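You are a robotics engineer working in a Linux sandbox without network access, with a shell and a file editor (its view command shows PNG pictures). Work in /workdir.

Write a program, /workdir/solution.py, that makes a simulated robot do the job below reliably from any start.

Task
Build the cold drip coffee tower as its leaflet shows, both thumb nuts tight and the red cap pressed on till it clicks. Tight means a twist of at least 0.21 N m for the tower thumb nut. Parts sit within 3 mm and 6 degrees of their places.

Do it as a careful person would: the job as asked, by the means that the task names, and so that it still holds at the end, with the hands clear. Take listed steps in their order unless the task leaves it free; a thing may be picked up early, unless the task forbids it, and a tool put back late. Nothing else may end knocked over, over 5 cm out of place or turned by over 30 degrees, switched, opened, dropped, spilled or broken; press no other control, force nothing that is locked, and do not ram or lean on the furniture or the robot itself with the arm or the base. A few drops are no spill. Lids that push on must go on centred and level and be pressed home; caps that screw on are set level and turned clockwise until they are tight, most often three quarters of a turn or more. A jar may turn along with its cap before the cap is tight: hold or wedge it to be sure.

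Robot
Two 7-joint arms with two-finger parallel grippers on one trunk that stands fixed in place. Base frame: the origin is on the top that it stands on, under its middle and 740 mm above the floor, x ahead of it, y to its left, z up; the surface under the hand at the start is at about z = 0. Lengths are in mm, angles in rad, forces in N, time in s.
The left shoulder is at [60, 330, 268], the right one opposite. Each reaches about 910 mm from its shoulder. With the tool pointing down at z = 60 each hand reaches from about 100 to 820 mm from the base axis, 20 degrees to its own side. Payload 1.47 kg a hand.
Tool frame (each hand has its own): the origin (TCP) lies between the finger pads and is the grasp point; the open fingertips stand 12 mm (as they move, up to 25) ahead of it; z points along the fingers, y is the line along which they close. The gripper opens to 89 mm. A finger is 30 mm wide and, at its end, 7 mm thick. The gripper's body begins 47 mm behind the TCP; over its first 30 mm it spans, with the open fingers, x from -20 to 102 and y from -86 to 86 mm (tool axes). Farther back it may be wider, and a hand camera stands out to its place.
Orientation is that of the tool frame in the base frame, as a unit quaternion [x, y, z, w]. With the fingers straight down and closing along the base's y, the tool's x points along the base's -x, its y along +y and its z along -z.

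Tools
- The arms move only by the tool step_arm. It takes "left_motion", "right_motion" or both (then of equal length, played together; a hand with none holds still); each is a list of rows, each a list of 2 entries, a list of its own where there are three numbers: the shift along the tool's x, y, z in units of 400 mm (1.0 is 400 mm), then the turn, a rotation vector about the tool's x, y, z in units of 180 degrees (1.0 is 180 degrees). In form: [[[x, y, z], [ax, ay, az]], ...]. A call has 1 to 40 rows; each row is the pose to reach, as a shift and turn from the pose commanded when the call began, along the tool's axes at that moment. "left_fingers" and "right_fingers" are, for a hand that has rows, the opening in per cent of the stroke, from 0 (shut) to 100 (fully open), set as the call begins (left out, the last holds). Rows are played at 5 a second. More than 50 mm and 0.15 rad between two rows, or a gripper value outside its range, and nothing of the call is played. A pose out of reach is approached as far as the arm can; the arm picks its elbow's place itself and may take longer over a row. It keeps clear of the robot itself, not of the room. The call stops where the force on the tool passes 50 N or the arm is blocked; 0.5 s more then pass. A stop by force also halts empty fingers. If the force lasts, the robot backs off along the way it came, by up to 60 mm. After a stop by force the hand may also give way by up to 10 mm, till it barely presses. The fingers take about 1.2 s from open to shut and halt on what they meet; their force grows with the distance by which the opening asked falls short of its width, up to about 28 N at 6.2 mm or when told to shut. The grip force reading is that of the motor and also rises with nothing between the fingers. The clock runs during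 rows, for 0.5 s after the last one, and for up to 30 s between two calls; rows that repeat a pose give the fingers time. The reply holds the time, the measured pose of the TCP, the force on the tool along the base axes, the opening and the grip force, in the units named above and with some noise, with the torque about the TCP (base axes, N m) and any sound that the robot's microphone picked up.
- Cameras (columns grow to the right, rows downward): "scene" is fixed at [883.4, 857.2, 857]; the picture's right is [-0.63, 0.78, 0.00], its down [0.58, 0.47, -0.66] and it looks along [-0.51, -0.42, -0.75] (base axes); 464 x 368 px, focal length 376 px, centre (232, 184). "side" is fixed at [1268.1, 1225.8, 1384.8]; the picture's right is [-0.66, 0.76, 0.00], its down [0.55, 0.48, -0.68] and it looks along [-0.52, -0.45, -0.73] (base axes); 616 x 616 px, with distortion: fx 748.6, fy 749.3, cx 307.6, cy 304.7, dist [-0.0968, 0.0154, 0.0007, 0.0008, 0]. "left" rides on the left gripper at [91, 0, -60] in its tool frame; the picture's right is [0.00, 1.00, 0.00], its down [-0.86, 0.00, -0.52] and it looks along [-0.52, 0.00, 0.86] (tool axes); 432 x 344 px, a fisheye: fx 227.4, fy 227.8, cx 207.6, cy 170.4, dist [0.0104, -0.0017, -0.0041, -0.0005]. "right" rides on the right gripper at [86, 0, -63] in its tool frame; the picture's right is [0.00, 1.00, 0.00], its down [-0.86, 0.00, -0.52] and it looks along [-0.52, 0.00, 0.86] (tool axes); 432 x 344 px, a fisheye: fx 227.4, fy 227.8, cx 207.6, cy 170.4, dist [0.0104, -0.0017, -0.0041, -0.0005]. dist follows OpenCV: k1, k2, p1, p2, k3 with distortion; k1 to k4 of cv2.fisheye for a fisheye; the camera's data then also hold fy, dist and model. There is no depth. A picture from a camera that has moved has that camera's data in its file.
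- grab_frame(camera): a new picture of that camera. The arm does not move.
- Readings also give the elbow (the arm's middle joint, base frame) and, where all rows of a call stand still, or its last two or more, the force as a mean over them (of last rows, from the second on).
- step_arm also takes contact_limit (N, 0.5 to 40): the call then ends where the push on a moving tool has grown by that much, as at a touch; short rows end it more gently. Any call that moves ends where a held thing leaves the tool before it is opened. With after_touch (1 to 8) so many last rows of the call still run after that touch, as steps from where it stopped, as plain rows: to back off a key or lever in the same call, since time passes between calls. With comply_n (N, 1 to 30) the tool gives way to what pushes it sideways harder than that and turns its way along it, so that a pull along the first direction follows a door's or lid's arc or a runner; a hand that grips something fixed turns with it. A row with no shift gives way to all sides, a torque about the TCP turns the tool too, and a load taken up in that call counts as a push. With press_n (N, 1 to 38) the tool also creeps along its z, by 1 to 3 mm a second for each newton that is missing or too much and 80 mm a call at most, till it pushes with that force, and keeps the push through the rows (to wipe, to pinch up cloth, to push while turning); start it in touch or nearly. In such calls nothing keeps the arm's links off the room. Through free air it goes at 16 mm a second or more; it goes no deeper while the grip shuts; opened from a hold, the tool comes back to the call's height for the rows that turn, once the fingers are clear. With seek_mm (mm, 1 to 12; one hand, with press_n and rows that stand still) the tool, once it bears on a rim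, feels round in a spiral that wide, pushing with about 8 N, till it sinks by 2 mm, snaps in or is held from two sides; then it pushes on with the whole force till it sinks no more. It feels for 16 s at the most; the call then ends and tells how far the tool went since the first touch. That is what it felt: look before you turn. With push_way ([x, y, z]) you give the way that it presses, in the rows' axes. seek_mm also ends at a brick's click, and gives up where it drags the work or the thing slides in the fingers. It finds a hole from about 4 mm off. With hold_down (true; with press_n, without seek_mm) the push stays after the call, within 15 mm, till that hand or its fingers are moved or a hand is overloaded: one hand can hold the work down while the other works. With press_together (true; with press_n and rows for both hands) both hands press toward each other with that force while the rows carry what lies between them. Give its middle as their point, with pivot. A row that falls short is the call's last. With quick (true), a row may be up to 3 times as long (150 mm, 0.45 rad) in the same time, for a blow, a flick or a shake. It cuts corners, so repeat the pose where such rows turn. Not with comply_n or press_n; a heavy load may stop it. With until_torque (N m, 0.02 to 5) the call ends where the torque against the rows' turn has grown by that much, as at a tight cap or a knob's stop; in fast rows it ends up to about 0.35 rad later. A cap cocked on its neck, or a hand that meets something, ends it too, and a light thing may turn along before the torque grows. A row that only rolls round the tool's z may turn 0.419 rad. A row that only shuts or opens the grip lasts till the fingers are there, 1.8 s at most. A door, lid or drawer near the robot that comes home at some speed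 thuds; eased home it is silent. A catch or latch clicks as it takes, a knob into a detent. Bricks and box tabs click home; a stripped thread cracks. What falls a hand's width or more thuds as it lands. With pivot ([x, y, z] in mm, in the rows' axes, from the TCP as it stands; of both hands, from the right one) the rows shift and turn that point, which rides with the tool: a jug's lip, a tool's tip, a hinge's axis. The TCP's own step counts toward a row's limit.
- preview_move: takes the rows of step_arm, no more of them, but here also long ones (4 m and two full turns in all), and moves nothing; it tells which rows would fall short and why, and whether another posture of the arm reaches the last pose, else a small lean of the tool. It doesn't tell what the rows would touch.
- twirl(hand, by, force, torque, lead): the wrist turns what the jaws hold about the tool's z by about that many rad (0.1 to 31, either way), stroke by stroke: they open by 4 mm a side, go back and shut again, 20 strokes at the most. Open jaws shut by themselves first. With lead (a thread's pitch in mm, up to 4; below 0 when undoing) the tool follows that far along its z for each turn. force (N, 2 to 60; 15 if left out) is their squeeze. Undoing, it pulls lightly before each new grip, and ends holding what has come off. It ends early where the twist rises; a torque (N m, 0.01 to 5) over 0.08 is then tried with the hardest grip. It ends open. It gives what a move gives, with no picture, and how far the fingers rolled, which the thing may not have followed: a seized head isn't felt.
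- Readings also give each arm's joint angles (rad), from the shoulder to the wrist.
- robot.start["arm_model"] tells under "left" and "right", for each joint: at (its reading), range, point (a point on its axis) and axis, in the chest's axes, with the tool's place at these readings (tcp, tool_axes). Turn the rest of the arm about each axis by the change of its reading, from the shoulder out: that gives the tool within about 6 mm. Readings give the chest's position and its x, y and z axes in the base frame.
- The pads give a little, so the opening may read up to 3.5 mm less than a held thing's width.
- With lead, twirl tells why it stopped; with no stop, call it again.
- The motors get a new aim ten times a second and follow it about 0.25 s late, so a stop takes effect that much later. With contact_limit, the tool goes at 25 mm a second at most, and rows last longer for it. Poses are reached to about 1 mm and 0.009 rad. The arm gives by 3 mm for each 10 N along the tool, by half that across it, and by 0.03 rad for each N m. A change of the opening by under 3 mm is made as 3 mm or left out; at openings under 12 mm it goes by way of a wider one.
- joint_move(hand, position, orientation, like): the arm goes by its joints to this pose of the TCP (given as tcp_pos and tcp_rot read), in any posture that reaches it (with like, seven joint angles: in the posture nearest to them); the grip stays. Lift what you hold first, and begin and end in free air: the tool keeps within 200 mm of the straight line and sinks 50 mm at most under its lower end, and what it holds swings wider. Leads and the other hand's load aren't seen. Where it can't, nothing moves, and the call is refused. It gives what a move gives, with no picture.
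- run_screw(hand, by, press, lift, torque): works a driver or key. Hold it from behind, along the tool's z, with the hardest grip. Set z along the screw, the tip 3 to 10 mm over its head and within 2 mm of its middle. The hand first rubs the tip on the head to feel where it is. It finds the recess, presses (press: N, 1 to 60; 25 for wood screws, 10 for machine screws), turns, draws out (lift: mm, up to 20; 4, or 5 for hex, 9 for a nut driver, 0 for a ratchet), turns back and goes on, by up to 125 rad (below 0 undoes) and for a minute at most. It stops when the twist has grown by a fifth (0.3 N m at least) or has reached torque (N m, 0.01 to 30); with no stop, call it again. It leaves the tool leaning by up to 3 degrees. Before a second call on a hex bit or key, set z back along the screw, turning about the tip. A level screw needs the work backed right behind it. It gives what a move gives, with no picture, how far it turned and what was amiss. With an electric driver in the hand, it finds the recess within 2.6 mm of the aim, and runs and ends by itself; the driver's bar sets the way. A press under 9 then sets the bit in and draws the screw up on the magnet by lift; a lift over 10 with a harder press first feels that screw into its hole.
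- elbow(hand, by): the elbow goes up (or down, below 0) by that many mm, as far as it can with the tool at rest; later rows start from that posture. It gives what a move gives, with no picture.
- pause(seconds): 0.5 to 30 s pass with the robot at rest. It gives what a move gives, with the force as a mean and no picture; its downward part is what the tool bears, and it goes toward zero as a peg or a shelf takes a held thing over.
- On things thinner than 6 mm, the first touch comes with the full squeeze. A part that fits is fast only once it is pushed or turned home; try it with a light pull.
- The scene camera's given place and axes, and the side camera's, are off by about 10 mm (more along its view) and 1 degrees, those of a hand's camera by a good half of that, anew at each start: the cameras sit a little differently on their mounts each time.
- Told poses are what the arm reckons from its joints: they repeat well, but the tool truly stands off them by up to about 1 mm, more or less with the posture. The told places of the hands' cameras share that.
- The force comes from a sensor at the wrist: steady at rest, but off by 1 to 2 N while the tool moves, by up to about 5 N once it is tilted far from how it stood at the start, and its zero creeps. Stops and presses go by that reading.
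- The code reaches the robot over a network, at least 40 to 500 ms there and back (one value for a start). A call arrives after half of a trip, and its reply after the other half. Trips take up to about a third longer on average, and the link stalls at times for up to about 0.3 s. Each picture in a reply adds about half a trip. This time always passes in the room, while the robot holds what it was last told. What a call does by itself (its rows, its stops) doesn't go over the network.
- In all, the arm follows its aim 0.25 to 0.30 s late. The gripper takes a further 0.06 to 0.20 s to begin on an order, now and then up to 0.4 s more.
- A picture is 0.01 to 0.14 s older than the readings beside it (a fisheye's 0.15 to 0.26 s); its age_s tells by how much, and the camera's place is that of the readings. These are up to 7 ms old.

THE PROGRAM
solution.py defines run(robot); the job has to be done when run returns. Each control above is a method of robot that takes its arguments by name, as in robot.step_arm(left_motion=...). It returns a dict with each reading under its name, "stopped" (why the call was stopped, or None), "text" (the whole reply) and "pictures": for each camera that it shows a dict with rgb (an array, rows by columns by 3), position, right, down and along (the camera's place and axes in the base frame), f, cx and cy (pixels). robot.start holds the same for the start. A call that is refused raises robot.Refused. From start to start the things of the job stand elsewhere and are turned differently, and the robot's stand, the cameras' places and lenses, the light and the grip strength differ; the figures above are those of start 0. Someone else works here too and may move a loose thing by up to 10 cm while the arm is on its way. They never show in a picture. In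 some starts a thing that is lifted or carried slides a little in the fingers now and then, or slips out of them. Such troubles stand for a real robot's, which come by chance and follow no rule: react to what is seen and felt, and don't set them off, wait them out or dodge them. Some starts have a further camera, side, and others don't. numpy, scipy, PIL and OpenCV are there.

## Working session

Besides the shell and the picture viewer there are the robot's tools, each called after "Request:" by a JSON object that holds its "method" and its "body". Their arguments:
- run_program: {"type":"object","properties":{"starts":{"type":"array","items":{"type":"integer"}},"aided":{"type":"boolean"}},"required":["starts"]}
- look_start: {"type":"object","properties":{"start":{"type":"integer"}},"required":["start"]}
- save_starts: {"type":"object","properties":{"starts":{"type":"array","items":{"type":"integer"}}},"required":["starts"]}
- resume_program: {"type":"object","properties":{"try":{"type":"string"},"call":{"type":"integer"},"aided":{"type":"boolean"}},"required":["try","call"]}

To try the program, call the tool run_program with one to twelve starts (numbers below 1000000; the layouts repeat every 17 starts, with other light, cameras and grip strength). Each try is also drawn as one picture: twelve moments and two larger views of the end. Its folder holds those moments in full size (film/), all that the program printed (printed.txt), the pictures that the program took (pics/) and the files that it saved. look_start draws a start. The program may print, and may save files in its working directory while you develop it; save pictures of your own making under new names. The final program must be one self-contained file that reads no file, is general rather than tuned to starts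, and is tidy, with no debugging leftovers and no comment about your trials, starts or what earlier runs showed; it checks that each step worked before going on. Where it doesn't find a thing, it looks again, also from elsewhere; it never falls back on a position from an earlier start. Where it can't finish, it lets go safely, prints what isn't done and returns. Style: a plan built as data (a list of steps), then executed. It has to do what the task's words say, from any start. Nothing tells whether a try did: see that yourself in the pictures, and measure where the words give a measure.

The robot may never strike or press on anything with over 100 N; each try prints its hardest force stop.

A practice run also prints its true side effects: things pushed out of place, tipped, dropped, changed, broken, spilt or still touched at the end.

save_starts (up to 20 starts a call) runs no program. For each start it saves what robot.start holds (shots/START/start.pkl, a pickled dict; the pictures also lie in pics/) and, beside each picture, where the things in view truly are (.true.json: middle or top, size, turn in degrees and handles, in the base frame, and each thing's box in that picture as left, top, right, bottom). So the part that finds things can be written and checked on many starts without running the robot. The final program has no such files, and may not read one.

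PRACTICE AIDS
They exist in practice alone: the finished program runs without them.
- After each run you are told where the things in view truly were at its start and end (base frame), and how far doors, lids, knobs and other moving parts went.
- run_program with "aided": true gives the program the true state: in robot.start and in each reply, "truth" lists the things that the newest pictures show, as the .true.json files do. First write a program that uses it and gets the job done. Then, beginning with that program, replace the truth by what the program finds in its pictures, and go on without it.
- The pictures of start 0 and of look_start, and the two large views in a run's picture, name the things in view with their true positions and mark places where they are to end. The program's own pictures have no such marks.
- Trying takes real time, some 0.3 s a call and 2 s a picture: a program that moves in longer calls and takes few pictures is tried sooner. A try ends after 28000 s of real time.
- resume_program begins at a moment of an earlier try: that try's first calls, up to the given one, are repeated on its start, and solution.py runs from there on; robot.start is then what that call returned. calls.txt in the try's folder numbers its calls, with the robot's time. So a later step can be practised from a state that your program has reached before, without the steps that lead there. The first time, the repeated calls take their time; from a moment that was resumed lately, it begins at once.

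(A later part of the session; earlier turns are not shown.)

```bash
cd /workdir; cat dev/src/70_build.py
```

```text
# ---------------------------------------------------------------- handling the parts

@dataclass(frozen=True)
class Grip:
    width: float
    height: float          # over the part's foot: of the fingertips if it stands, of the pads if it lies on its side
    flange: float = 0.0    # the height that the fingers must stay above


GRIPS = {
    "carafe": Grip(58, 26), "shelf": Grip(16.5, 2), "cup": Grip(48.4, 33, 30), "sieve": Grip(11.2, 52.5),
    "spreader": Grip(52, 2), "sleeve": Grip(22, 48), "nut": Grip(30, 2), "jar": Grip(58.4, 36),
    "valve": Grip(7.8, 60), "lid": Grip(58, 7.5), "cap": Grip(21.4, 2.5),
}
SIDE_GRIPS = {
    "carafe": Grip(58, 34), "cup": Grip(48.4, 53), "sieve": Grip(8, 33), "spreader": Grip(52, 20), "sleeve": Grip(15.6, 38),
    "nut": Grip(30, 20), "jar": Grip(58.4, 45), "valve": Grip(7.8, 37), "lid": Grip(58, 21), "cap": Grip(21.4, 16),
}
YAWS = np.radians(np.arange(0, 360, 15))
PITCHES = (0, 0.25, -0.25, 0.5, -0.5)
SEARCH = rings(1.2, 2.3, 3.4)
ROOM_TO_TAKE, ROOM_TO_LEAVE = 18.0, 8.0
HOVER = 18.0
OVER_RIM = 6.0    # a part that lies askew in the tower is gripped so much higher
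STRAINED = 1.8
HEADLONG = 2.5
LEAD = 1.25 / (2 * np.pi)    # of the posts' thread, in mm a radian
TWIST = 0.28
UNLIKENESS = np.float32([0.1, 0, 0.4, 0, 0.5, 0.1, 0.08])
# Beside one of these in the fingers, its place looks so much nearer to the hand's camera than it is.
SEEN_NEARER = dict.fromkeys(["carafe", "cup", "sieve", "sleeve", "nut", "jar", "valve"], 0.65)


@dataclass(frozen=True)
class Grasp:
    """The tool's pose in a part's axes (standing for all the part's likenesses) and the width between the fingers."""
    tool: Pose
    width: float
    most_room: float = ROOM_TO_TAKE

    def opening(self, room):
        return min(self.width + min(room, self.most_room), WIDEST)


def grasp_at(tips, axes, width):
    return Grasp(Pose(tips, axes) @ Pose(-fingertip(width) * UP), width)


def leaning_grasp(grip, yaw, pitch):
    """A grasp across a part's axis; where the fingers have to stay high for their lean, their lower half grips."""
    axes, least = fingers_down(yaw, pitch), grip.flange + 2 + 15 * abs(np.sin(pitch))
    aside = 6 * np.sign(axes[2, 0]) * (least > grip.height + 4)
    return grasp_at(max(grip.height, least) * UP + aside * heading(yaw), axes, grip.width)


def grasps(kind, higher=0.0):
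    """The grasps with which a part can be fitted into the tower."""
    grip = replace(GRIPS[kind], height=GRIPS[kind].height + higher)
    if kind == "shelf":
        return [grasp_at(28.6 * heading(at) + grip.height * UP, fingers_down(at + side * np.pi / 2), grip.width)
                for at, side in ((np.radians(80), 1), (np.radians(100), -1))]
    return [leaning_grasp(grip, 0, pitch) for pitch in PITCHES]


def passing_grasps(kind):
    """Further grasps, good enough to take a part to a better place on the table."""
    grip = GRIPS[kind]
    if kind == "shelf":
        return [leaning_grasp(replace(grip, width=74), yaw, pitch) for pitch in PITCHES for yaw in (0, 0.7, -0.7)]
    return [leaning_grasp(grip, 0, pitch) for pitch in (-0.8, 0.8)]


def side_grasps(kind, pose, leans):
    """Grasps across a fallen part that lean toward its top by these angles, with the camera on either side."""
    grip = SIDE_GRIPS[kind]
    point = pose(grip.height * UP) if pose.tilt < HEADLONG else pose.p * FLAT + 7 * UP
    toward = angle_about(UP, heading(np.pi / 2), pose.R[:, 1])
    found = []
    for lean in leans:
        back, across = (np.sin(angle) * heading(toward) + np.cos(angle) * UP for angle in (lean, lean - np.pi / 2))
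        corner = point - (back + across) * min((point[2] - 2) / (back + across)[2], 10)
        found += [Grasp(pose.inv() @ grasp_at(corner + 15 * across, axes, grip.width).tool, grip.width, 10)
                  for axes in (fingers_down(toward + np.pi, lean), fingers_down(toward, -lean))]
    return found


def likenesses(kind, pose):
    """The poses that a part cannot be told apart in, as far as a grasp on it stays level."""
    yaws = (0, np.pi) if kind == "shelf" else YAWS if abs(pose.R[2, 2]) > 0.8 else (0,)
    return [pose @ upright(0, 0, 0, yaw) for yaw in yaws]


def rolled(pose, angle, step, lead=0.0):
    """Poses that roll the tool about its z in steps, and advance it by lead for each radian."""
    return [pose @ upright(0, 0, lead * part, part) for part in np.linspace(0, angle, int(abs(angle) / step) + 2)[1:]]


def roll_of(start, pose):
    return (start.inv() @ pose).yaw


def height_of(thing):
    return thing.pose(np.vstack(pieces(thing.kind)))[:, 2].max()


@dataclass(frozen=True)
class Errand:
    """One arm's way of taking a part from its origin to a place, with its postures over both."""
    arm: Arm
    grasp: Grasp
    origin: Pose
    above: np.ndarray
    place: Pose
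    aloft: np.ndarray
    hover: np.ndarray


class Hands:
    """Picks parts up, sets them down and fits them together."""

    def __init__(self, bench, scout):
        self.bench, self.scout = bench, scout

    def ways_to(self, arm, part, poses, grasp, room):
        """Approaches to a grasp on a part at any of these poses."""
        opening = grasp.opening(room)
        return self.bench.approaches(arm, [pose @ grasp.tool for pose in poses], hand_balls(opening),
                                     laden_balls(opening, part, grasp.tool.inv()), part)

    def errand(self, part, arm, grasp, starts, ends, height):
        """Joins an approach to a part's origin with one to its place, by a lane unless nothing else is left; or None."""
        if not starts or not ends:
            return None
        hold = grasp.tool.inv()
        hand = laden_balls(grasp.width, part, hold)
        firsts, lasts = (np.float32([way.bottom for way in ways]) for ways in (starts, ends))
        costs = np.add.outer([way.cost + 0.03 * np.abs(way.top - arm.q) @ JOINT_COST for way in starts],
                             [way.cost for way in ends])
        costs += np.abs(firsts[:, None] - lasts) @ UNLIKENESS
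        for by_air in [False] * 5 + [arm.load or self.bench.cramped]:
            i, j = np.unravel_index(costs.argmin(), costs.shape)
            start, end = starts[i], ends[j]
            hover = arm.chain.follow(end.top, stepped([arm.chain.pose(end.top), end.goal.raised(height)], 30))
            if len(hover) and (by_air or self.bench.haul(arm, start.bottom, hover[-1], height + 4, hand, part)):
                return Errand(arm, grasp, start.goal @ hold, start.top, end.goal @ hold, end.top, hover[-1])
            costs += 2 * np.outer(*(np.exp(-np.abs(rows - rows[k]) @ JOINT_COST) for rows, k in ((firsts, i), (lasts, j))))
        return None

    def choices(self, part, pose, options, room):
        """The arms and grasps with which a part can be handled at a pose, with their approaches; strained ones last."""
        strained = []
        for grasp in options:
            for arm in self.bench.handiest(pose.p):
                ways = self.ways_to(arm, part, likenesses(part.kind, pose), grasp, room)
                if ways and ways[0].cost < STRAINED + 8 / room:
                    yield arm, grasp, ways
                elif ways:
                    strained.append((arm, grasp, ways))
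        yield from sorted(strained, key=lambda choice: choice[2][0].cost)

    def delivery(self, part, origin, height, placers):
        """The errand of the first of the placers that can take a part from an origin, or None."""
        origins = likenesses(part.kind, origin)
        errands = (self.errand(part, arm, grasp, self.ways_to(arm, part, origins, grasp, ROOM_TO_TAKE), ends, height)
                   for arm, grasp, ends in placers)
        return next(filter(None, errands), None)

    def removal(self, part, places, pickers):
        """The errand of the first of the pickers that can take a part to one of these poses on the table, or None."""
        for arm, grasp, starts in pickers:
            lift = max(2 - hand_gaps([places[0] @ grasp.tool], finger_balls(grasp.width), level(0))[0], 0)
            ends = self.ways_to(arm, part, [place.raised(lift) for place in places], grasp, ROOM_TO_LEAVE)
            errand = lift < 10 and self.errand(part, arm, grasp, starts, ends, HOVER)
            if errand:
                return errand
        return None

    def free_spots(self, part, arms, count=12):
        """Bare places of the table, those that are easiest for these arms first."""
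        bench = self.bench
        spots = np.array([(x, y, 0.0) for x in range(-100, 800, 50) for y in range(-600, 900, 50)])
        radius = np.ptp(np.vstack(pieces(part.kind)), axis=0).max() / 2
        clutter = np.array(bench.clutter([part]))
        clutter[:, 7] = 0
        room = np.minimum(bench.floor_space(spots) - 40, distances(spots, clutter).min(1)) - radius
        strain = sum((arm.reach(spots) - 420) ** 2 for arm in arms) / 100 ** 2
        order = np.argsort(strain + 150 / np.maximum(room, 1) + np.linalg.norm(spots - part.pose.p, axis=1) / 150)
        return [upright(*spots[k], yaw) for k in order[room[order] > 20][:count]
                for yaw in ((0, np.pi / 2) if part.kind == "shelf" else (0,))]

    def fetch(self, part, place, height):
        """Brings a part to so high over its place; if no grasp suits both ends, by way of a free spot."""
        options = grasps(part.kind, OVER_RIM * (part.pose.p[2] > LOOSE_TOP))
        placers, again = itertools.tee(self.choices(part, place, options, ROOM_TO_LEAVE))
        errand = self.delivery(part, part.pose, height, placers)
        if not errand:
            few = 5 if self.bench.cramped else 2
            placers = list(again)[:few]
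            takers = self.choices(part, part.pose, options + passing_grasps(part.kind), ROOM_TO_TAKE)
            pickers = list(itertools.islice(takers, few))
            if not placers or not pickers:
                raise Cramped(f"no arm can {'take' if placers else 'set'} the {part.kind} there")
            for spot in self.free_spots(part, [pickers[0][0], placers[0][0]]):
                errand = self.delivery(part, spot, height, placers)
                passing = errand and self.removal(part, likenesses(part.kind, spot), pickers)
                if passing:
                    self.take(part, passing)
                    self.set_down(passing.arm, passing.place)
                    break
            else:
                raise Cramped(f"there is no room to pass the {part.kind} on")
        self.take(part, errand)
        return errand

    def side_pickers(self, part, pose, leans):
        return list(itertools.islice(self.choices(part, pose, side_grasps(part.kind, pose, leans), ROOM_TO_TAKE), 6))

    def righting(self, part, pose):
        """An errand that gives a fallen part at a pose a quarter turn toward upright, or None."""
        tilt = SIDE_TILTS[part.kind] * (pose.tilt > HEADLONG)
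        pickers = self.side_pickers(part, pose, (0.8, 1.0, 0.6))
        spots = self.free_spots(part, [pickers[0][0]], 6) if pickers else []
        errands = (self.removal(part, [spot @ resting(part.kind, tilt, yaw) for yaw in YAWS], pickers) for spot in spots)
        return next(filter(None, errands), None)

    def relaying(self, part):
        """An errand that lays a fallen part down, as it is, at another place where it can be righted; or None."""
        tilt = np.pi if part.pose.tilt > HEADLONG else SIDE_TILTS[part.kind]
        pickers = self.side_pickers(part, part.pose, (0, 0.35, -0.35, 0.7, -0.7))
        spots = self.free_spots(part, [pickers[0][0]], 30) if pickers else []
        for spot, skew in itertools.product(spots, (0, 0.7, -0.7, 1.5, -1.5, np.pi)):
            place = spot @ resting(part.kind, tilt, pickers[0][0].bearing(spot.p) + np.pi + skew)
            errand = np.linalg.norm(spot.p - spot_under(part)) > 30 and self.removal(part, [place], pickers)
            if errand and self.righting(part, place):
                return errand
        return None

    def stand_up(self, part):
        """Brings a fallen part one step nearer to standing upright, and leaves it to be found anew."""
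        errand = self.righting(part, part.pose) or self.relaying(part)
        if not errand:
            raise Cramped(f"no arm can stand the {part.kind} up")
        self.take(part, errand)
        self.set_down(errand.arm, errand.place)
        self.scout.forget(part)

    def take(self, part, errand):
        """Picks a part up and carries it to over its place."""
        arm, grasp = errand.arm, errand.grasp
        part.pose = errand.origin
        self.bench.travel(arm, errand.above)
        arm.fingers(grasp.opening(ROOM_TO_TAKE))
        try:
            self.close_in(arm, part, grasp)
        except Trouble:
            self.scout.forget(part)
            arm.shunned.append(arm.q)
            raise
        self.scout.measure(arm.look(), part, 3)
        arm.grip(part)
        arm.move(arm.aim.raised(20), step=8)
        self.carry(arm, errand)

    def close_in(self, arm, part, grasp):
        self.confirm(arm, part)
        tips = (part.pose @ grasp.tool)(fingertip(grasp.width) * UP)
        arm.move((part.pose @ grasp.tool).raised(max(height_of(part) - tips[2], 0) + 18), step=20, rest=2)
        self.confirm(arm, part)
        arm.move(part.pose @ grasp.tool, step=5, contact_limit=8)
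        arm.fingers(0)
        if abs(arm.opening + 0.8 - grasp.width) > 3:
            raise Trouble(f"the fingers shut to {arm.opening:.0f} mm on the {part.kind}")

    def confirm(self, arm, part):
        """Makes sure from above that a part is where it was, and measures it."""
        view, before = arm.look(), part.pose
        chart = self.scout.take_stock([view], part.pose.p, 200, part)
        if part not in self.bench.loose:
            raise Trouble(f"the {part.kind} is not where it was")
        self.scout.identify(chart, BOLD_PARTS + FINE_PARTS)
        self.scout.measure(view, part, 10)
        if np.linalg.norm(part.pose.p - before.p) > 12:
            raise Trouble(f"the {part.kind} has moved")

    def carry(self, arm, errand):
        """Takes the held part to just over its place: low and along a lane if there is one, else through free air."""
        hover = arm.chain.pose(errand.hover)
        drop = (hover @ arm.hold).p[2] - errand.place.p[2] + 4
        for leeway in (LEEWAY, LEEWAY, 2 * LEEWAY):
            haul = self.bench.haul(arm, arm.q, errand.hover, drop, arm.hand(), arm.load, leeway)
            if haul:
                before, swivel, after = haul
                arm.tour(before)
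                if arm.swing(swivel):
                    return arm.tour(after)
        self.bench.swing(arm, errand.aloft)
        arm.move(hover, step=CARRY_STEP)

    def set_down(self, arm, spot):
        """Sets the held part on the table right under it."""
        part = arm.load
        self.sight_load(arm, arm.look())
        goal = spot @ arm.hold.inv()
        gap, = hand_gaps([goal], finger_balls(arm.opening), level(0))
        arm.glide(goal.raised(-min(gap - 1, 5)), step=1.5, contact_limit=4)
        self.let_go(arm)
        part.pose = upright(*spot.p[:2], 0, spot.yaw)

    def put_away(self, arm):
        """Takes the held part to a free spot and leaves it there."""
        self.bench.rise(arm)
        self.sight_load(arm, arm.look())
        self.bench.rise(arm)
        part, hand = arm.load, Grasp(arm.hold.inv(), arm.opening)
        for spot in self.free_spots(part, [arm]):
            places = [spot @ resting(part.kind, arm.rest_tilt, yaw) for yaw in YAWS]
            errand = self.removal(part, places, [(arm, hand, [Approach(0, arm.aim, arm.q, arm.q)])])
            if errand:
                self.carry(arm, errand)
                return self.set_down(arm, errand.place)
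        raise Cramped(f"there is no room to put the {part.kind} down")

    def unload(self):
        """As a last resort, lowers what a hand holds onto whatever is under it."""
        for arm in self.bench.arms:
            if arm.load:
                arm.glide(arm.aim.raised(-arm.load.pose.p[2] - 2), step=3, contact_limit=4)
                self.let_go(arm)

    def let_go(self, arm):
        arm.load = None
        if arm.opening > 3:
            arm.fingers(min(arm.opening + 1 + ROOM_TO_LEAVE, WIDEST))
        arm.move(arm.aim.raised(25), step=10, rest=2)

    def sight_load(self, arm, view):
        """Measures how the held part sits in the fingers, where it may have slid."""
        part, others, held = arm.load, self.bench.besides(arm.load), arm.tool @ arm.hold
        spread = np.array([0.8, 0.8, 1.5, 0.02, 0.02, 0.03 * (part.kind == "shelf")])
        firm, part.pose = best_fit([view], part.kind, [held], spread * [1, 1, 0.07, 1, 1, 1], others)
        slides = [held.raised(-by) for by in (2.5, 5, 7.5, 10)]
        if firm < CONVINCING:
            slides += [held.raised(-by) for by in np.arange(13, height_of(part) - arm.tool.p[2] + 25, 3)]
            slides += [held.shifted(by * arm.tool.R[:, 0]) for by in (-6, -3, 3, 6)]
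        score, pose = best_fit([view], part.kind, slides, spread, others)
        if score > firm + 0.05:
            part.pose = pose
        arm.hold = arm.tool.inv() @ part.pose
        return max(firm, score)

    def place_of(self, step):
        base = self.bench.base.pose
        return upright(*base([step.x, 0, 0])[:2], step.seat, base.yaw)

    def sight(self, arm, step):
        """Measures the held part and what is to take it in one picture, so that the camera's errors cancel.

        Gives the place to aim at: in line with the mate, and as near the base's axis as the play allows.
        """
        bench, view = self.bench, arm.look()
        self.scout.follow_tower(view)
        self.sight_load(arm, view)
        place = self.place_of(step)
        if step.mate != "base":
            built = [part for part in bench.tower if part.kind in ("base", step.mate)][-1]
            spread = np.array([1, 1, 0.2, 0, 0, 0.005 * (step.mate == "posts")])
            _, mate = best_fit([view], step.mate, [built.pose], spread, bench.besides(built), (2.5, 1.5, 1.5))
            in_line = upright(*mate([step.x, 0, 0])[:2], step.seat, mate.yaw)
            off = (place.p - in_line.p) * FLAT
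            place = in_line.shifted(unit(off) * min(np.linalg.norm(off), step.play))
        return place.shifted(-SEEN_NEARER.get(step.kind, 0) * heading(arm.aim.yaw))

    def seat(self, arm, step, likeness):
        """Lowers the held part into its place, feeling round for the way in wherever it comes to rest too high."""
        twist = upright(0, 0, 0, likeness.yaw - self.bench.base.pose.yaw)
        ledges = np.subtract(step.ledges, step.seat)
        arm.move((self.sight(arm, step) @ twist @ arm.hold.inv()).raised(ledges[0] + 4), step=3, rest=2)
        place = self.sight(arm, step) @ twist
        arm.move((place @ arm.hold.inv()).raised(ledges[0] + 2), step=3)
        untried, offset, rim = list(SEARCH), np.zeros(3), ledges[0]
        for probe in range(2 * len(SEARCH)):
            goal = (place @ arm.hold.inv()).shifted(offset)
            height = self.lower(arm, goal, ledges)
            if height < min(0.45 * ledges[-1], 8):
                return
            push = arm.read("contact_force") * FLAT
            if height < rim - 5.5:
                untried, rim = [offset + each for each in SEARCH], height
            arm.glide(goal.raised(height + 1.5), step=2)
            if probe % 8 == 2:
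                self.sight_load(arm, arm.look())
            elif untried:
                lead = offset + 1.2 * unit(push) if np.linalg.norm(push) > 1.5 else np.mean(untried, 0)
                offset = untried.pop(np.linalg.norm(untried - lead, axis=1).argmin())
            else:
                break
            aside = (place @ arm.hold.inv()).shifted(offset)
            arm.glide(aside.raised(arm.aim.p[2] - aside.p[2]), step=1, contact_limit=4)
        raise Trouble(f"the {arm.load.kind} does not go in")

    def lower(self, arm, goal, ledges):
        """Goes down toward the goal till something is met, slowly where that may be; gives the height left."""
        slow = [(ledge + 4, ledge - 5) for ledge in ledges] + [(7, -3)]
        heights = [arm.aim.p[2] - goal.p[2]]
        while heights[-1] > -3:
            heights.append(heights[-1] - (1.4 if any(high + 3 > heights[-1] > low for high, low in slow) else 4))
        for first in range(1, len(heights), 38):
            if arm.glide_through([goal.raised(height) for height in heights[first:first + 38]], contact_limit=4):
                break
        return arm.tool.p[2] - goal.p[2]

    def screw(self, arm, nut, middle, way):
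        """Turns a nut on stroke by stroke, slowly so that the tool keeps on its axis; tells whether it took the twist."""
        back, forth = self.bench.roll_room(arm, arm.q, middle, arm.hand(), nut)
        stroke, opening, start = back + forth, arm.opening, middle @ upright(0, 0, 0, -back)
        if stroke < 0.7:
            arm.shunned.append(arm.q)
            raise Trouble("the wrist has no room to turn")
        for _ in np.arange(0, way + 12, stroke):
            arm.expect(start, arm.glide_through([arm.aim] * 2 + rolled(arm.aim, -roll_of(start, arm.aim), 0.3), opening))
            arm.glide(start, opening=0, rest=2)
            if abs(arm.opening + 0.8 - GRIPS["nut"].width) > 3:
                raise Trouble(f"the fingers shut to {arm.opening:.0f} mm on the nut")
            idle = arm.read("moment")[2]
            arm.glide_through(rolled(start, stroke, 0.15, LEAD), until_torque=0.12)
            for pose in rolled(arm.aim, max(stroke - roll_of(start, arm.aim), 0), 0.06)[:10]:
                if arm.read("moment")[2] - idle > TWIST:
                    return True
                if roll_of(start, pose) < stroke - 0.02:
                    arm.glide_through([pose])
        return False
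```

```bash
cd /workdir; cat dev/askew.py; cat dev/probe_check.py; cat dev/src/60_scout.py
```

```text
from S import *
def load(d):
    log=[];S=[]
    for name,out in(('log',log),('looks',S)):
        with open(f'/workdir/runs/{d}/{name}.pkl','rb') as f:
            while True:
                try: out.append(pickle.load(f))
                except EOFError: break
    return log,S
def view(log,n,s):
    side=log[n][1]['camera']; r=next(log[m][2] for m in range(n,-1,-1) if side+'_tcp_pos' in log[m][2])
    a=s['arms'][HANDS.index(side)]; m=Mount(Pose(*a['mount']),Pose(*a['mount']),a['paint'])
    return View(log[n][2]['pictures'][side],m,Pose(np.array(r[side+'_tcp_pos']),Rotation.from_quat(r[side+'_tcp_rot']).as_matrix()),r[side+'_opening'])
def test(tag,views,s):
    T=[Thing(k,Pose(*p)) for k,p in s['tower']]; part=[t for t in T if t.kind=='spreader'][0]; others=[t for t in T if t is not part]
    G=[part.pose]+[part.pose @ Pose(by + 4 * UP, turn(np.cross(by, UP) / 30)) for by in rings(5)]
    for sp in ([2,2,1.5,.03,.03,0],[3,3,3,.15,.15,0]):
        each=[best_fit(views,'spreader',[p],np.array(sp),others) for p in G]
        print(tag,sp[3],[(round(float(a),2),round(float(np.degrees(p.tilt)),1)) for a,p in each])
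log,S=load('067_start356'); s=S[0]
N=[i for i,e in enumerate(log) if e[0]=='grab_frame']; print(N)
test('askew',[view(log,n,s) for n in N[:3]],s)
test('seated',[view(log,n,s) for n in N if 38<n<=51],s)
for n in N[:3]+[n for n in N if 38<n<=51]: test(f'  one {n}',[view(log,n,s)],s)
for d in ['057_start347','057_start348','057_start349','057_start350','059_start356','059_start357']:
    log,S=load(d)
    s=[x for x in S if x['tag']=='step' and x['step']=='set the sleeve on one post'][0]
    test(d,[view(log,s['n'],s)],s)
import types
def run(robot):
    saved=pickle.load(open('/workdir/shots/356/start.pkl','rb'))
    now=robot.start
    R=Rec(robot); _R[0]=R; R.start=saved
    b=Builder(R); B=b.bench; B.link.reading=now; _B[0]=b
    S=[]
    with open('/workdir/runs/059_start356/looks.pkl','rb') as f:
        while True:
            try: S.append(pickle.load(f))
            except EOFError: break
    s=[x for x in S if x['tag']=='step' and x['step']=='set the shelf'][1]
    T=lambda L:[Thing(k,Pose(*p)) for k,p in L]
    B.tower,B.loose,B.furniture=T(s['tower']),T(s['loose']),T(s['furniture']); B.top,B.room,B.missing=s['top'],s['room'],s['missing']
    for arm,a in zip(B.arms,s['arms']): arm.mount.pose=Pose(*a['mount']); arm.mount.paint=a['paint']; arm.rest=a['rest']; arm.aim=arm.tool
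    for step in PLAN[7:9]: b.carry_out(step)
    b.withdraw()
# ---------------------------------------------------------------- looking for the parts

SURVEY_SPOTS = {"right": (400, -200), "left": (400, 380)}
SURVEY_HEIGHT = 420.0
FOUND, FAINT, GONE = 0.38, 0.22, -0.3    # scores of a thing's outline on a chart
BORNE_OUT, CONVINCING = 0.28, 0.42       # agreement of a thing's edges with a picture
FRAME = ("base", "shelf", "sleeve", "nut")


class Scout:
    """Finds the table, the leaflet and the parts, and keeps the bench's record of them true."""

    def __init__(self, bench):
        self.bench, self.last_seen = bench, {}

    def look_round(self, arm, spot, height, count):
        """Pictures all round from over a spot, as far as the arm gets there."""
        bearing = arm.bearing(np.array([*spot, 0]))
        yaws = bearing - np.sign(arm.q[6] + 1e-9) * np.linspace(-np.pi, np.pi, 2 * count + 1)[1::2]
        views = []
        for yaw in yaws:
            q = self.bench.posture(arm, Pose(np.array([*spot, height]), fingers_down(yaw)))
            if q is None:
                continue
            try:
                self.bench.travel(arm, q)
            except Trouble as trouble:
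                print(f"While looking round: {trouble}")
                continue
            if arm.opening < WIDEST - 1:
                arm.fingers(WIDEST)
            views.append(arm.look())
        return views

    def survey(self):
        bench = self.bench
        for arm in bench.arms[::-1]:
            arm.views = self.look_round(arm, SURVEY_SPOTS[arm.side], SURVEY_HEIGHT, 4)
            arm.rest = arm.q
            if not arm.views:
                raise Trouble(f"the {arm.side} hand has no room to look round")
            arm.mount.paint = table_paint(arm.views)
            place_camera(arm.views)
        views = bench.arms[0].views + bench.arms[1].views
        self.find_room(Chart(views, (300, 300), 1000, 8))
        for kinds, cell in ((BOLD_PARTS, 5), (BOLD_PARTS + FINE_PARTS, 3.5)):
            chart = Chart(views, bench.top[:2], 770, cell)
            for thing in bench.things:
                chart.explain(thing)
            self.identify(chart, kinds)
            for arm in bench.arms[::-1]:
                calibrate(arm.views, bench.tower + bench.loose, (5, 3, 2, 1.5))
        for arm in bench.arms[::-1]:
            bench.park(arm)

    def find_room(self, chart):
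        """The table top, the wall along its back edge and the leaflet's easel, which is as white as the arms' columns."""
        bench = self.bench
        for arm in bench.arms:
            chart.explain(Thing("column", upright(*arm.chain.shoulder[:2])))
        bare = cv2.morphologyEx(np.uint8(chart.bare), cv2.MORPH_OPEN, np.ones((4, 4)))
        count, labels, stats, _ = cv2.connectedComponentsWithStats(cv2.morphologyEx(bare, cv2.MORPH_CLOSE, np.ones((7, 7))))
        if count < 2:
            raise Trouble("the table top was not seen")
        cells = chart.ground[labels == 1 + stats[1:, cv2.CC_STAT_AREA].argmax()]
        centre, sides, degrees = cv2.minAreaRect(np.float32(cells[:, :2]))
        along = np.pi / 2 + wrap(np.radians(degrees) - np.pi / 2 * (sides[0] > sides[1]), np.pi)
        table = upright(*centre, 0, along)
        bench.top = block(*centre, 0, 0, half=(max(sides) / 2, min(sides) / 2), yaw=along)
        bench.room = [block(*table([0, min(sides) / 2 + 1000 - WALL_TRIM, 0])[:2], 0, 2000, half=(3000, 1000), yaw=along)]
        easels = [upright(0, 0, 0, along + skew) for skew in np.radians(np.arange(-21, 22, 3))]
        score, leaflet = max(chart.search("leaflet", easels, bench.floor_space(chart.ground) > 0, 3),
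                             key=lambda trial: trial[0], default=(0, None))
        if score > 0.25:
            bench.furniture.append(leaflet)

    def identify(self, chart, kinds, fallen=False, least=FOUND):
        """Searches a chart for those of these kinds that are missing."""
        bench = self.bench
        allowed = bench.floor_space(chart.ground) > 0
        for kind in kinds:
            if kind not in bench.missing:
                continue
            trials = [trial for poses in stances(kind, fallen)
                      for trial in chart.search(kind, poses, allowed, 5 if COLOURS[kind] is BRASS else 2)]
            for score, thing in sorted(trials, key=lambda trial: -trial[0]):
                if score > least and bench.bears(thing) and score + 0.05 > self.rival_score(chart, thing):
                    chart.explain(thing)
                    bench.missing.remove(kind)
                    (bench.tower if kind == "base" else bench.loose).append(thing)
                    break

    def rival_score(self, chart, thing):
        """How well another missing part of the same colour fits at a thing's place."""
        rivals = {kind for kind in self.bench.missing if kind != thing.kind and COLOURS[kind] is COLOURS[thing.kind] is BRASS}
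        place = upright(*thing.pose.p[:2])
        return max((chart.match(Thing(kind, place), chart.layers(kind), 10)[0] for kind in rivals), default=0)

    def forget(self, part):
        if part in self.bench.loose:
            self.bench.loose.remove(part)
            self.bench.missing.append(part.kind)
            self.last_seen[part.kind] = part.pose.p * FLAT

    def take_stock(self, views, centre, reach, wanted=None):
        """Drops the loose parts that the pictures show to be gone (or the wanted one, unless it shows); gives their chart."""
        bench = self.bench
        chart = Chart(views, centre, reach, reach / 100)
        for thing in bench.tower + bench.furniture:
            chart.explain(thing)
        for part in [part for part in bench.loose if np.abs(part.pose.p[:2] - centre[:2]).max() < reach]:
            score, pose = chart.match(part, chart.layers(part.kind), 8)
            if part is wanted and score > (FOUND if part.pose.tilt < 0.5 else FAINT):
                part.pose = pose
            elif (part is wanted or score < GONE) and self.refit(views, part, 10)[0] < BORNE_OUT:
                self.forget(part)
        for part in bench.loose:
            chart.explain(part)
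        return chart

    def look_over(self, spot, height):
        """Pictures all round from as nearly over a spot as an arm gets."""
        for arm in self.bench.handiest(spot):
            away = (spot - arm.chain.shoulder) * FLAT
            post = arm.chain.shoulder + unit(away) * np.clip(np.linalg.norm(away), 280, 600)
            views = self.look_round(arm, post[:2], height, 3)
            if len(views) > 1:
                return views
        return []

    def hunt(self, kind):
        """Looks for a missing part where it was last seen and all over the table, and then again for faint signs of it."""
        bench, wanted = self.bench, self.bench.missing.count(kind)
        x, y, cos, sin, length, depth = bench.top[:6]
        spots = [upright(x, y, 0, np.arctan2(sin, cos))([u * length, v * depth, 0])
                 for v in (-0.45, 0.3) for u in (-0.15, 0.25, -0.6, 0.6)]
        if kind in self.last_seen:
            near = self.last_seen[kind]
            spots = [near] + sorted(spots, key=lambda spot: np.linalg.norm(spot - near))
        for least, spot in itertools.product((FOUND, FAINT), spots):
            views = self.look_over(spot, 300) or self.look_over(spot, SURVEY_HEIGHT)
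            if views:
                chart, known = self.take_stock(views, spot, 330), list(bench.loose)
                self.identify(chart, BOLD_PARTS + FINE_PARTS, True, least)
                for part in bench.loose[len(known):]:
                    self.examine(part, views)
            if bench.missing.count(kind) < wanted:
                return

    def examine(self, part, far_views):
        """Finds out from close by which way up a part rests."""
        middle, others = spot_under(part), self.bench.besides(part)
        views = self.look_over(middle, 140) or self.look_over(middle, 200) or far_views
        chart = Chart(views, middle, 150, 2)
        for thing in others:
            chart.explain(thing)
        layers, verdicts = chart.layers(part.kind), []
        for poses in stances(part.kind, fallen=True):
            matches = sorted((chart.match(Thing(part.kind, pose.shifted(middle)), layers, 30) for pose in poses),
                             key=lambda match: -match[0])
            for score, pose in matches[:4]:
                borne, pose = best_fit(views, part.kind, [pose], standing(Thing(part.kind, pose), 10), others, (6, 4, 2.5, 1.5))
                verdicts.append((borne + 0.5 * score + 0.02 * (pose.tilt < 0.1), score > FOUND or borne > BORNE_OUT, pose))
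        _, real, part.pose = max(verdicts, key=lambda verdict: verdict[0])
        if not real or not self.bench.bears(part):
            self.forget(part)

    def refit(self, views, part, stray):
        """Fits a part on the table to pictures, from several places along the line of sight; gives agreement and pose."""
        toward = unit((views[0].camera.p - part.pose.p) * FLAT)
        poses = [part.pose.shifted(by * toward) for by in (0, -4, 4)]
        return best_fit(views, part.kind, poses, standing(part, stray), self.bench.besides(part))

    def measure(self, view, part, stray):
        _, part.pose = self.refit([view], part, stray)

    def follow_tower(self, view):
        """Measures the base anew, together with the frame that is built on it; all the tower's parts move along."""
        bench = self.bench
        seats = [bench.base.pose.inv() @ part.pose for part in bench.tower]
        shapes = [(part.shape if part.kind in FRAME else Shape(part.shape.tubes)).moved(*seat.p[::2])
                  for part, seat in zip(bench.tower, seats)]
        before, others = bench.base.pose, bench.besides(*bench.tower)

        def fitted(pose, stray=3, spans=(6, 4, 2.5, 1.5, 1.5)):
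            whole = Thing("base", upright(*pose.p[:2], 0, pose.yaw), sum(shapes, Shape()))
            edges = fit([(view, whole)], {whole: np.array([stray, stray, 0.5, 0, 0, stray / 100])}, others, spans)
            return agreement(edges), whole.pose

        def guesses():
            chart = Chart([view], before.p, 280, 3)
            layers = chart.layers("base")
            matches = [chart.match(Thing("base", before @ upright(0, 0, 0, yaw)), layers, 120) for yaw in np.arange(-5, 6) / 10]
            return [before, max(matches, key=lambda match: match[0])[1]] + [before.shifted(by) for by in rings(16, 32, 48)]

        score, pose = fitted(before)
        for guess in guesses() if score < CONVINCING else []:
            score, pose = max((score, pose), fitted(fitted(guess, 10, (14, 10, 6, 4))[1]), key=lambda each: each[0])
            if score > CONVINCING:
                break
        if score >= BORNE_OUT:
            for part, seat in zip(bench.tower, seats):
                part.pose = upright(*pose(seat.p), pose.yaw + seat.yaw)
        if np.linalg.norm(bench.base.pose.p - before.p) > 15:
            raise Trouble("the tower has moved")
```

```bash
cd /workdir; cat dev/src/55_bench.py; cat dev/src/00_head.py | head -60; grep -n "def best_fit" -A22 dev/src/*.py; grep -n "BORNE_OUT\s*[,=]\|CONVINCING\s*[,=]" dev/src/*.py | head
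```

```text
# ---------------------------------------------------------------- the bench: where things are and how a hand gets there

LOOSE_TOP = 92.0
WALL_TRIM = 35.0
CARRY_STEP = 16.0
TRUNK = [block(0, 0, 0, 60, 55), block(-35, 0, 60, 135, 10, (70, 45))] + [
    block(22 - 0.245 * z, 0, z, z, skin=32) for z in range(140, 1000, 30)]
UNSEEN_ROOM = [block(1280, 0, 0, 280, half=(1000, 3000)), block(-1190, 0, 0, 2000, half=(1000, 3000))]


def level(height):
    return [block(0, 0, -100, height, half=(3000, 3000))]


def headroom(poses, hand, blocks):
    """How far a hand has to rise from each pose to be free to travel over blocks that stand on the table."""
    rises = np.full(len(poses), 315.0)
    for less in (160, 80, 40, 20, 10, 5):
        free = hand_gaps([pose.raised(dz - less) for pose, dz in zip(poses, rises)], hand, blocks) > TRAVEL_MARGIN + 2
        rises -= less * free
    return rises


def awkwardness(swivels):
    """A posture is easiest with the wrist in the arm's plane, and nearly as easy with the wrist turned right over."""
    return np.minimum(0.5 * np.abs(swivels), 0.3 + 0.5 * (np.pi - np.abs(swivels)))


@dataclass(frozen=True)
class Approach:
    """A way straight down to a goal of the tool, from one posture to another."""
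    cost: float
    goal: Pose
    top: np.ndarray
    bottom: np.ndarray


class Bench:
    """What stands on the table, and the two arms, of which one works while the other rests."""

    def __init__(self, robot):
        self.link = Link(robot)
        self.arms = [Arm(self.link, side) for side in HANDS]
        self.top, self.room = None, UNSEEN_ROOM
        self.loose, self.tower, self.furniture = [], [], []
        self.missing = BOLD_PARTS + FINE_PARTS
        self.cramped = False    # whether narrower ways have to do

    @property
    def things(self):
        return self.tower + self.loose + self.furniture

    @property
    def base(self):
        return self.tower[0]

    def other(self, arm):
        return self.arms[arm is self.arms[0]]

    def handiest(self, point):
        """The arms, the one for which a point is neither near nor far first."""
        return sorted(self.arms, key=lambda arm: abs(arm.reach(point) - 420))

    def floor_space(self, points):
        """How far points of the table top are from its edges and from the robot's feet."""
        feet = [TRUNK[0]] + [block(*arm.chain.shoulder[:2], 0, 25, 66) for arm in self.arms]
        tall = np.array([self.top, *feet]) + 1e4 * (np.eye(11)[8] - np.eye(11)[7])
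        room = distances(points, tall)
        return np.minimum(-room[..., 0], room[..., 1:].min(-1))

    def bears(self, thing):
        return self.floor_space(spot_under(thing)) > 5

    def besides(self, *parts):
        return [thing for thing in self.things if thing not in parts]

    def clutter(self, without=()):
        return [each for thing in self.besides(*without) for each in thing_blocks(thing)]

    def blocks(self, arm, without=()):
        """All that an arm is to keep clear of, but for the table."""
        other = self.other(arm)
        x, y, z = other.chain.shoulder
        links, hand = other.chain.balls(other.rest[None], hand_balls(WIDEST))
        blocks = TRUNK + self.room + [block(x, y, 0, z, 64)] + self.clutter([arm.load, *without])
        return blocks + ball_blocks(links[0], 15) + ball_blocks(hand[0][hand[0, :, 3] > 6], 25)

    def air(self, arm, hand):
        """The space in which an arm travels fast: over the height of the loose parts, wherever these may be."""
        return Space(arm.chain, hand, self.blocks(arm) + level(LOOSE_TOP))

    def rise(self, arm):
        dz, = headroom([arm.aim], arm.hand(), self.clutter([arm.load]) + level(LOOSE_TOP))
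        if dz:
            arm.glide(arm.aim.raised(dz), step=CARRY_STEP if arm.load else 30)

    def make_way(self, arm):
        """Takes the other arm to its place of rest."""
        other = self.other(arm)
        if other.chain.apart(other.q, other.rest) > 20:
            self.swing(other, other.rest)

    def travel(self, arm, q):
        self.make_way(arm)
        self.swing(arm, q)

    def swing(self, arm, q):
        self.rise(arm)
        air = self.air(arm, arm.hand())
        arm.shunned.append(q)
        for _ in range(3):
            way = air.path(arm.q, q)
            if way is None:
                break
            if arm.swing(way):
                arm.shunned.pop()
                return
        raise Trouble(f"there is no free path for the {arm.side} arm")

    def posture(self, arm, pose):
        """The easiest free posture for a pose in free air, or None."""
        postures, swivels = arm.chain.solve(pose)
        if not len(postures):
            return None
        free = (self.air(arm, arm.hand()).spare(postures) > 3) & ~arm.shuns(postures)
        costs = 2 * awkwardness(swivels) + 0.3 * np.abs(postures - arm.q) @ JOINT_COST + 0.1 / (arm.chain.slack(postures) + 0.1)
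        return postures[free][costs[free].argmin()] if free.any() else None

    def park(self, arm):
        """Picks the arm's place of rest, as far out to its own side as there is room, and takes it there."""
        outward = np.sign(arm.chain.shoulder[1])
        for bearing in outward * np.arange(1.0, -0.1, -0.2):
            spot = arm.chain.shoulder + 380 * heading(bearing) + 200 * UP
            q = self.posture(arm, Pose(spot, fingers_down(bearing)))
            if q is not None:
                self.swing(arm, q)
                break
        arm.rest = arm.q

    def approaches(self, arm, goals, bare, laden, part):
        """Ways to come straight down from free air to one of the goals (tool poses), the best first.

        bare: the hand's balls near the goal, where it may touch the part. laden: those with what it carries.
        """
        chain, blocks, air = arm.chain, self.blocks(arm, [part]), self.air(arm, laden)
        numbers = [k for k, gap in enumerate(hand_gaps(goals, bare, level(0)))
                   if gap > 1 and len(chain.solve(goals[k].raised(30))[0])]
        if not numbers:
            return []
        options, (least_gap, least_spare) = [], (0.5, -10) if self.cramped else (2, -4)
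        rooms = headroom([goals[k] for k in numbers], laden, self.clutter([arm.load]) + level(LOOSE_TOP))
        for number, dz in zip(numbers, rooms):
            gap = hand_gaps([goals[number].raised(z) for z in np.arange(0, dz + 12, 12)], bare, blocks).min()
            tops, swivels = chain.solve(goals[number].raised(dz))
            if gap > least_gap and len(tops):
                options += [(q, number, dz, 8 / gap + awkwardness(swivel))
                            for q, swivel, spare in zip(tops, swivels, air.spare(tops)) if spare > least_spare]
        if not options:
            return []
        tops, numbers, rises, costs = (np.array(column) for column in zip(*options))
        places, axes = (np.array([getattr(goals[k], name) for k in numbers]) for name in "pR")
        near, q, fine, checked = Space(chain, bare, blocks + level(0), close=True), tops, ~arm.shuns(tops), [tops]
        for share in np.linspace(1, 0, 7)[1:]:
            q, there = chain.pursue(q, places + np.outer(share * (rises + 4) - 4, UP), axes)
            fine &= there & ~arm.shuns(q)
            checked.append(q)
        spare, slack = (np.min([measure(each) for each in checked[::3]], 0) for measure in (near.spare, chain.slack))
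        costs += 0.15 / (np.maximum(slack, 0) + 0.06) + 6 / np.maximum(spare + 7, 1)
        fine &= (spare > least_spare) & (slack > 0.02)
        return [Approach(costs[k], goals[numbers[k]], tops[k], q[k]) for k in np.argsort(costs) if fine[k]]

    def roll_room(self, arm, q, goal, hand, part):
        """How far a hand can roll back and forth about a goal at a part, from a posture."""
        blocks, rooms = self.blocks(arm, [part]), []
        for side in (-1, 1):
            poses = [goal @ upright(0, 0, 0, side * angle) for angle in np.arange(8) * 0.2]
            reached = len(Space(arm.chain, hand, blocks, close=True).track(q, poses))
            rooms.append(0.2 * max(np.cumprod(hand_gaps(poses, hand, blocks) > 2)[:reached].sum() - 1, 0))
        return rooms

    def lanes(self, arm, first, last, hand, part):
        """Runs of tool poses that carry a part between two postures: short, low and far from the table's edge first."""
        start, end = arm.chain.pose(first), arm.chain.pose(last)
        sweep = wrap(arm.bearing(end.p) - arm.bearing(start.p))
        rolled = sweep + last[6] - first[6]
        twist = rolled + wrap(angle_about(UP, start.R[:, 1], end.R[:, 1]) - rolled)
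        untwisted = Pose(end.p, spin(UP, -twist) @ end.R)
        unknown = level(LOOSE_TOP if self.missing else 16)
        shares = np.linspace(0, 1, 8 + int(np.linalg.norm(end.p - start.p) / 25))
        found = []
        for bulge in (0, -70, -140, 70, 150):
            reaches = np.interp(shares, [0, 1], [arm.reach(start.p), arm.reach(end.p)]) + bulge * np.sin(np.pi * shares)
            poses = [Pose(arm.chain.shoulder * FLAT + reach * heading(arm.bearing(start.p) + share * sweep),
                          spin(UP, share * twist) @ start.toward(untwisted, share).R) for share, reach in zip(shares, reaches)]
            heights = headroom([pose.raised(60) for pose in poses], hand, self.clutter([part]) + unknown) + 60
            heights[[0, -1]] = np.maximum(heights[[0, -1]], [start.p[2], end.p[2]])
            heights = np.max([heights, np.r_[heights[1:], 0], np.r_[0, heights[:-1]]], 0)
            heights = np.minimum(np.maximum.accumulate(heights), np.maximum.accumulate(heights[::-1])[::-1])
            places = np.array([pose.p for pose in poses])
            length = 100 + np.linalg.norm(np.diff(places, axis=0), axis=1).sum()
            risk = length * np.mean(heights + 3 * np.maximum(150 - self.floor_space(places), 0))
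            found.append((risk, [pose.raised(z) for pose, z in zip(poses, heights)]))
        return [stepped([start, *poses, end], CARRY_STEP) for _, poses in sorted(found, key=lambda lane: lane[0])]

    def haul(self, arm, first, last, drop, hand, part, leeway=LEEWAY):
        """How to carry a part between two postures: tool poses, postures that swivel the elbow, more poses; or None.

        Any other posture will do for the last one if the tool can go down by drop from there.
        """
        space = Space(arm.chain, hand, self.blocks(arm, [part]) + level(0), close=True)
        space.leeway = max(leeway, 1 - space.spare(first)[0])
        fixtures, end = self.blocks(arm, self.things), arm.chain.pose(last)
        descent = stepped([end, end.raised(-drop)], 30)
        for poses in self.lanes(arm, first, last, hand, part):
            if hand_gaps(poses, hand, fixtures).min() < 3:
                continue
            out = space.track(first, poses + descent)
            if len(out) == len(poses + descent) and not arm.shuns(out[len(poses):]).any():
                return poses, [], []
            out, back = out[:len(poses)], space.track(last, poses[::-1])[::-1]
            skipped = len(poses) - len(back)
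            meetings = sorted(range(skipped, len(out)), key=lambda k: np.abs(out[k] - back[k - skipped]) @ JOINT_COST)
            for k in meetings[:12:4]:
                swivel = space.swivel(out[k], back[k - skipped], poses[k])
                if swivel:
                    return poses[:k + 1], swivel, poses[k + 1:]
        return None


"""Builds the cold drip coffee tower of the leaflet with a two-armed robot.

The hand cameras survey the table, and models of the parts are fitted to the pictures. The steps of PLAN (near the end
of the file) are then carried out one by one; each is checked by sight, force or sound, and tried again if it fails.

Lengths are in mm, angles in rad, forces in N; places are in the base frame unless said otherwise.
"""
import functools
import itertools
from dataclasses import dataclass, field, replace

import cv2
import numpy as np
from scipy.spatial.transform import Rotation

HANDS = ("left", "right")
UP = np.array([0.0, 0.0, 1.0])
FLAT = np.array([1.0, 1.0, 0.0])


class Trouble(Exception):
    """A step did not go as planned."""


class Refusal(Trouble):
    """The robot does not carry out a call."""


class Cramped(Trouble):
    """No way has been found that leaves the usual room."""


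class Slip(Trouble):
    """The held part has left the fingers."""


class Lost(Trouble):
    """A part is nowhere on the table."""


# ---------------------------------------------------------------- geometry

def unit(v):
    return v / np.maximum(np.linalg.norm(v, axis=-1, keepdims=True), 1e-12)


def wrap(angle, period=2 * np.pi):
    return (angle + period / 2) % period - period / 2


def heading(angle):
    return np.array([np.cos(angle), np.sin(angle), 0.0])


def rings(*radii):
    """Level offsets in rings, about as far apart as the first ring's radius."""
    return [radius * heading(angle) for radius in radii
            for angle in np.linspace(0, 2 * np.pi, round(6 * radius / radii[0]), endpoint=False)]


dev/src/30_see.py:182:def best_fit(views, kind, poses, spread, others, spans=(4, 2.5, 1.5, 1.5)):
dev/src/30_see.py-183-    """Fits a part from each of several poses; gives the best agreement and the pose that has it."""
dev/src/30_see.py-184-    trials = [Thing(kind, pose) for pose in poses]
dev/src/30_see.py-185-    scores = [agreement(fit([(view, trial) for view in views], {trial: spread}, others, spans)) for trial in trials]
dev/src/30_see.py-186-    return max(scores), trials[np.argmax(scores)].pose
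dev/src/30_see.py-187-
dev/src/30_see.py-188-
dev/src/30_see.py-189-def finger_edges(views, blur=0.01):
dev/src/30_see.py-190-    """The edges of the open fingers, on a picture made of the lightest background that the views have."""
dev/src/30_see.py-191-    rgb = cv2.GaussianBlur(np.max([view.rgb for view in views if view.opening > WIDEST - 1], 0), (0, 0), blur)
dev/src/30_see.py-192-    view = View(views[0].lens | {"rgb": rgb}, views[0].mount)
dev/src/30_see.py-193-    points, along, numbers, _ = edge_points(FINGER_EDGES, view.camera.p, 0.5)
dev/src/30_see.py-194-    run = view.project(points + 0.5 * along) - view.project(points)
dev/src/30_see.py-195-    fingers = Thing("fingers", ORIGIN, FINGER_EDGES)
dev/src/30_see.py-196-    return Edges(view, fingers, points, unit(run[:, ::-1] * [1, -1]), numbers, np.full(len(points), OUTLINE))
dev/src/30_see.py-197-
dev/src/30_see.py-198-
dev/src/30_see.py-199-def standing(thing, stray):
dev/src/30_see.py-200-    """How far a thing that rests on the table may stray from its pose in a fit."""
dev/src/30_see.py-201-    vertical = np.abs(thing.pose.R[2]) > 0.7
dev/src/30_see.py-202-    turns = thing.kind in ("base", "shelf") or not vertical[2]
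dev/src/30_see.py-203-    return np.r_[np.where(vertical, 0.3, stray), vertical * turns * stray / 100]
dev/src/30_see.py-204-
dev/src/60_scout.py:6:BORNE_OUT, CONVINCING = 0.28, 0.42       # agreement of a thing's edges with a picture
dev/src/60_scout.py:163:                verdicts.append((borne + 0.5 * score + 0.02 * (pose.tilt < 0.1), score > FOUND or borne > BORNE_OUT, pose))
```

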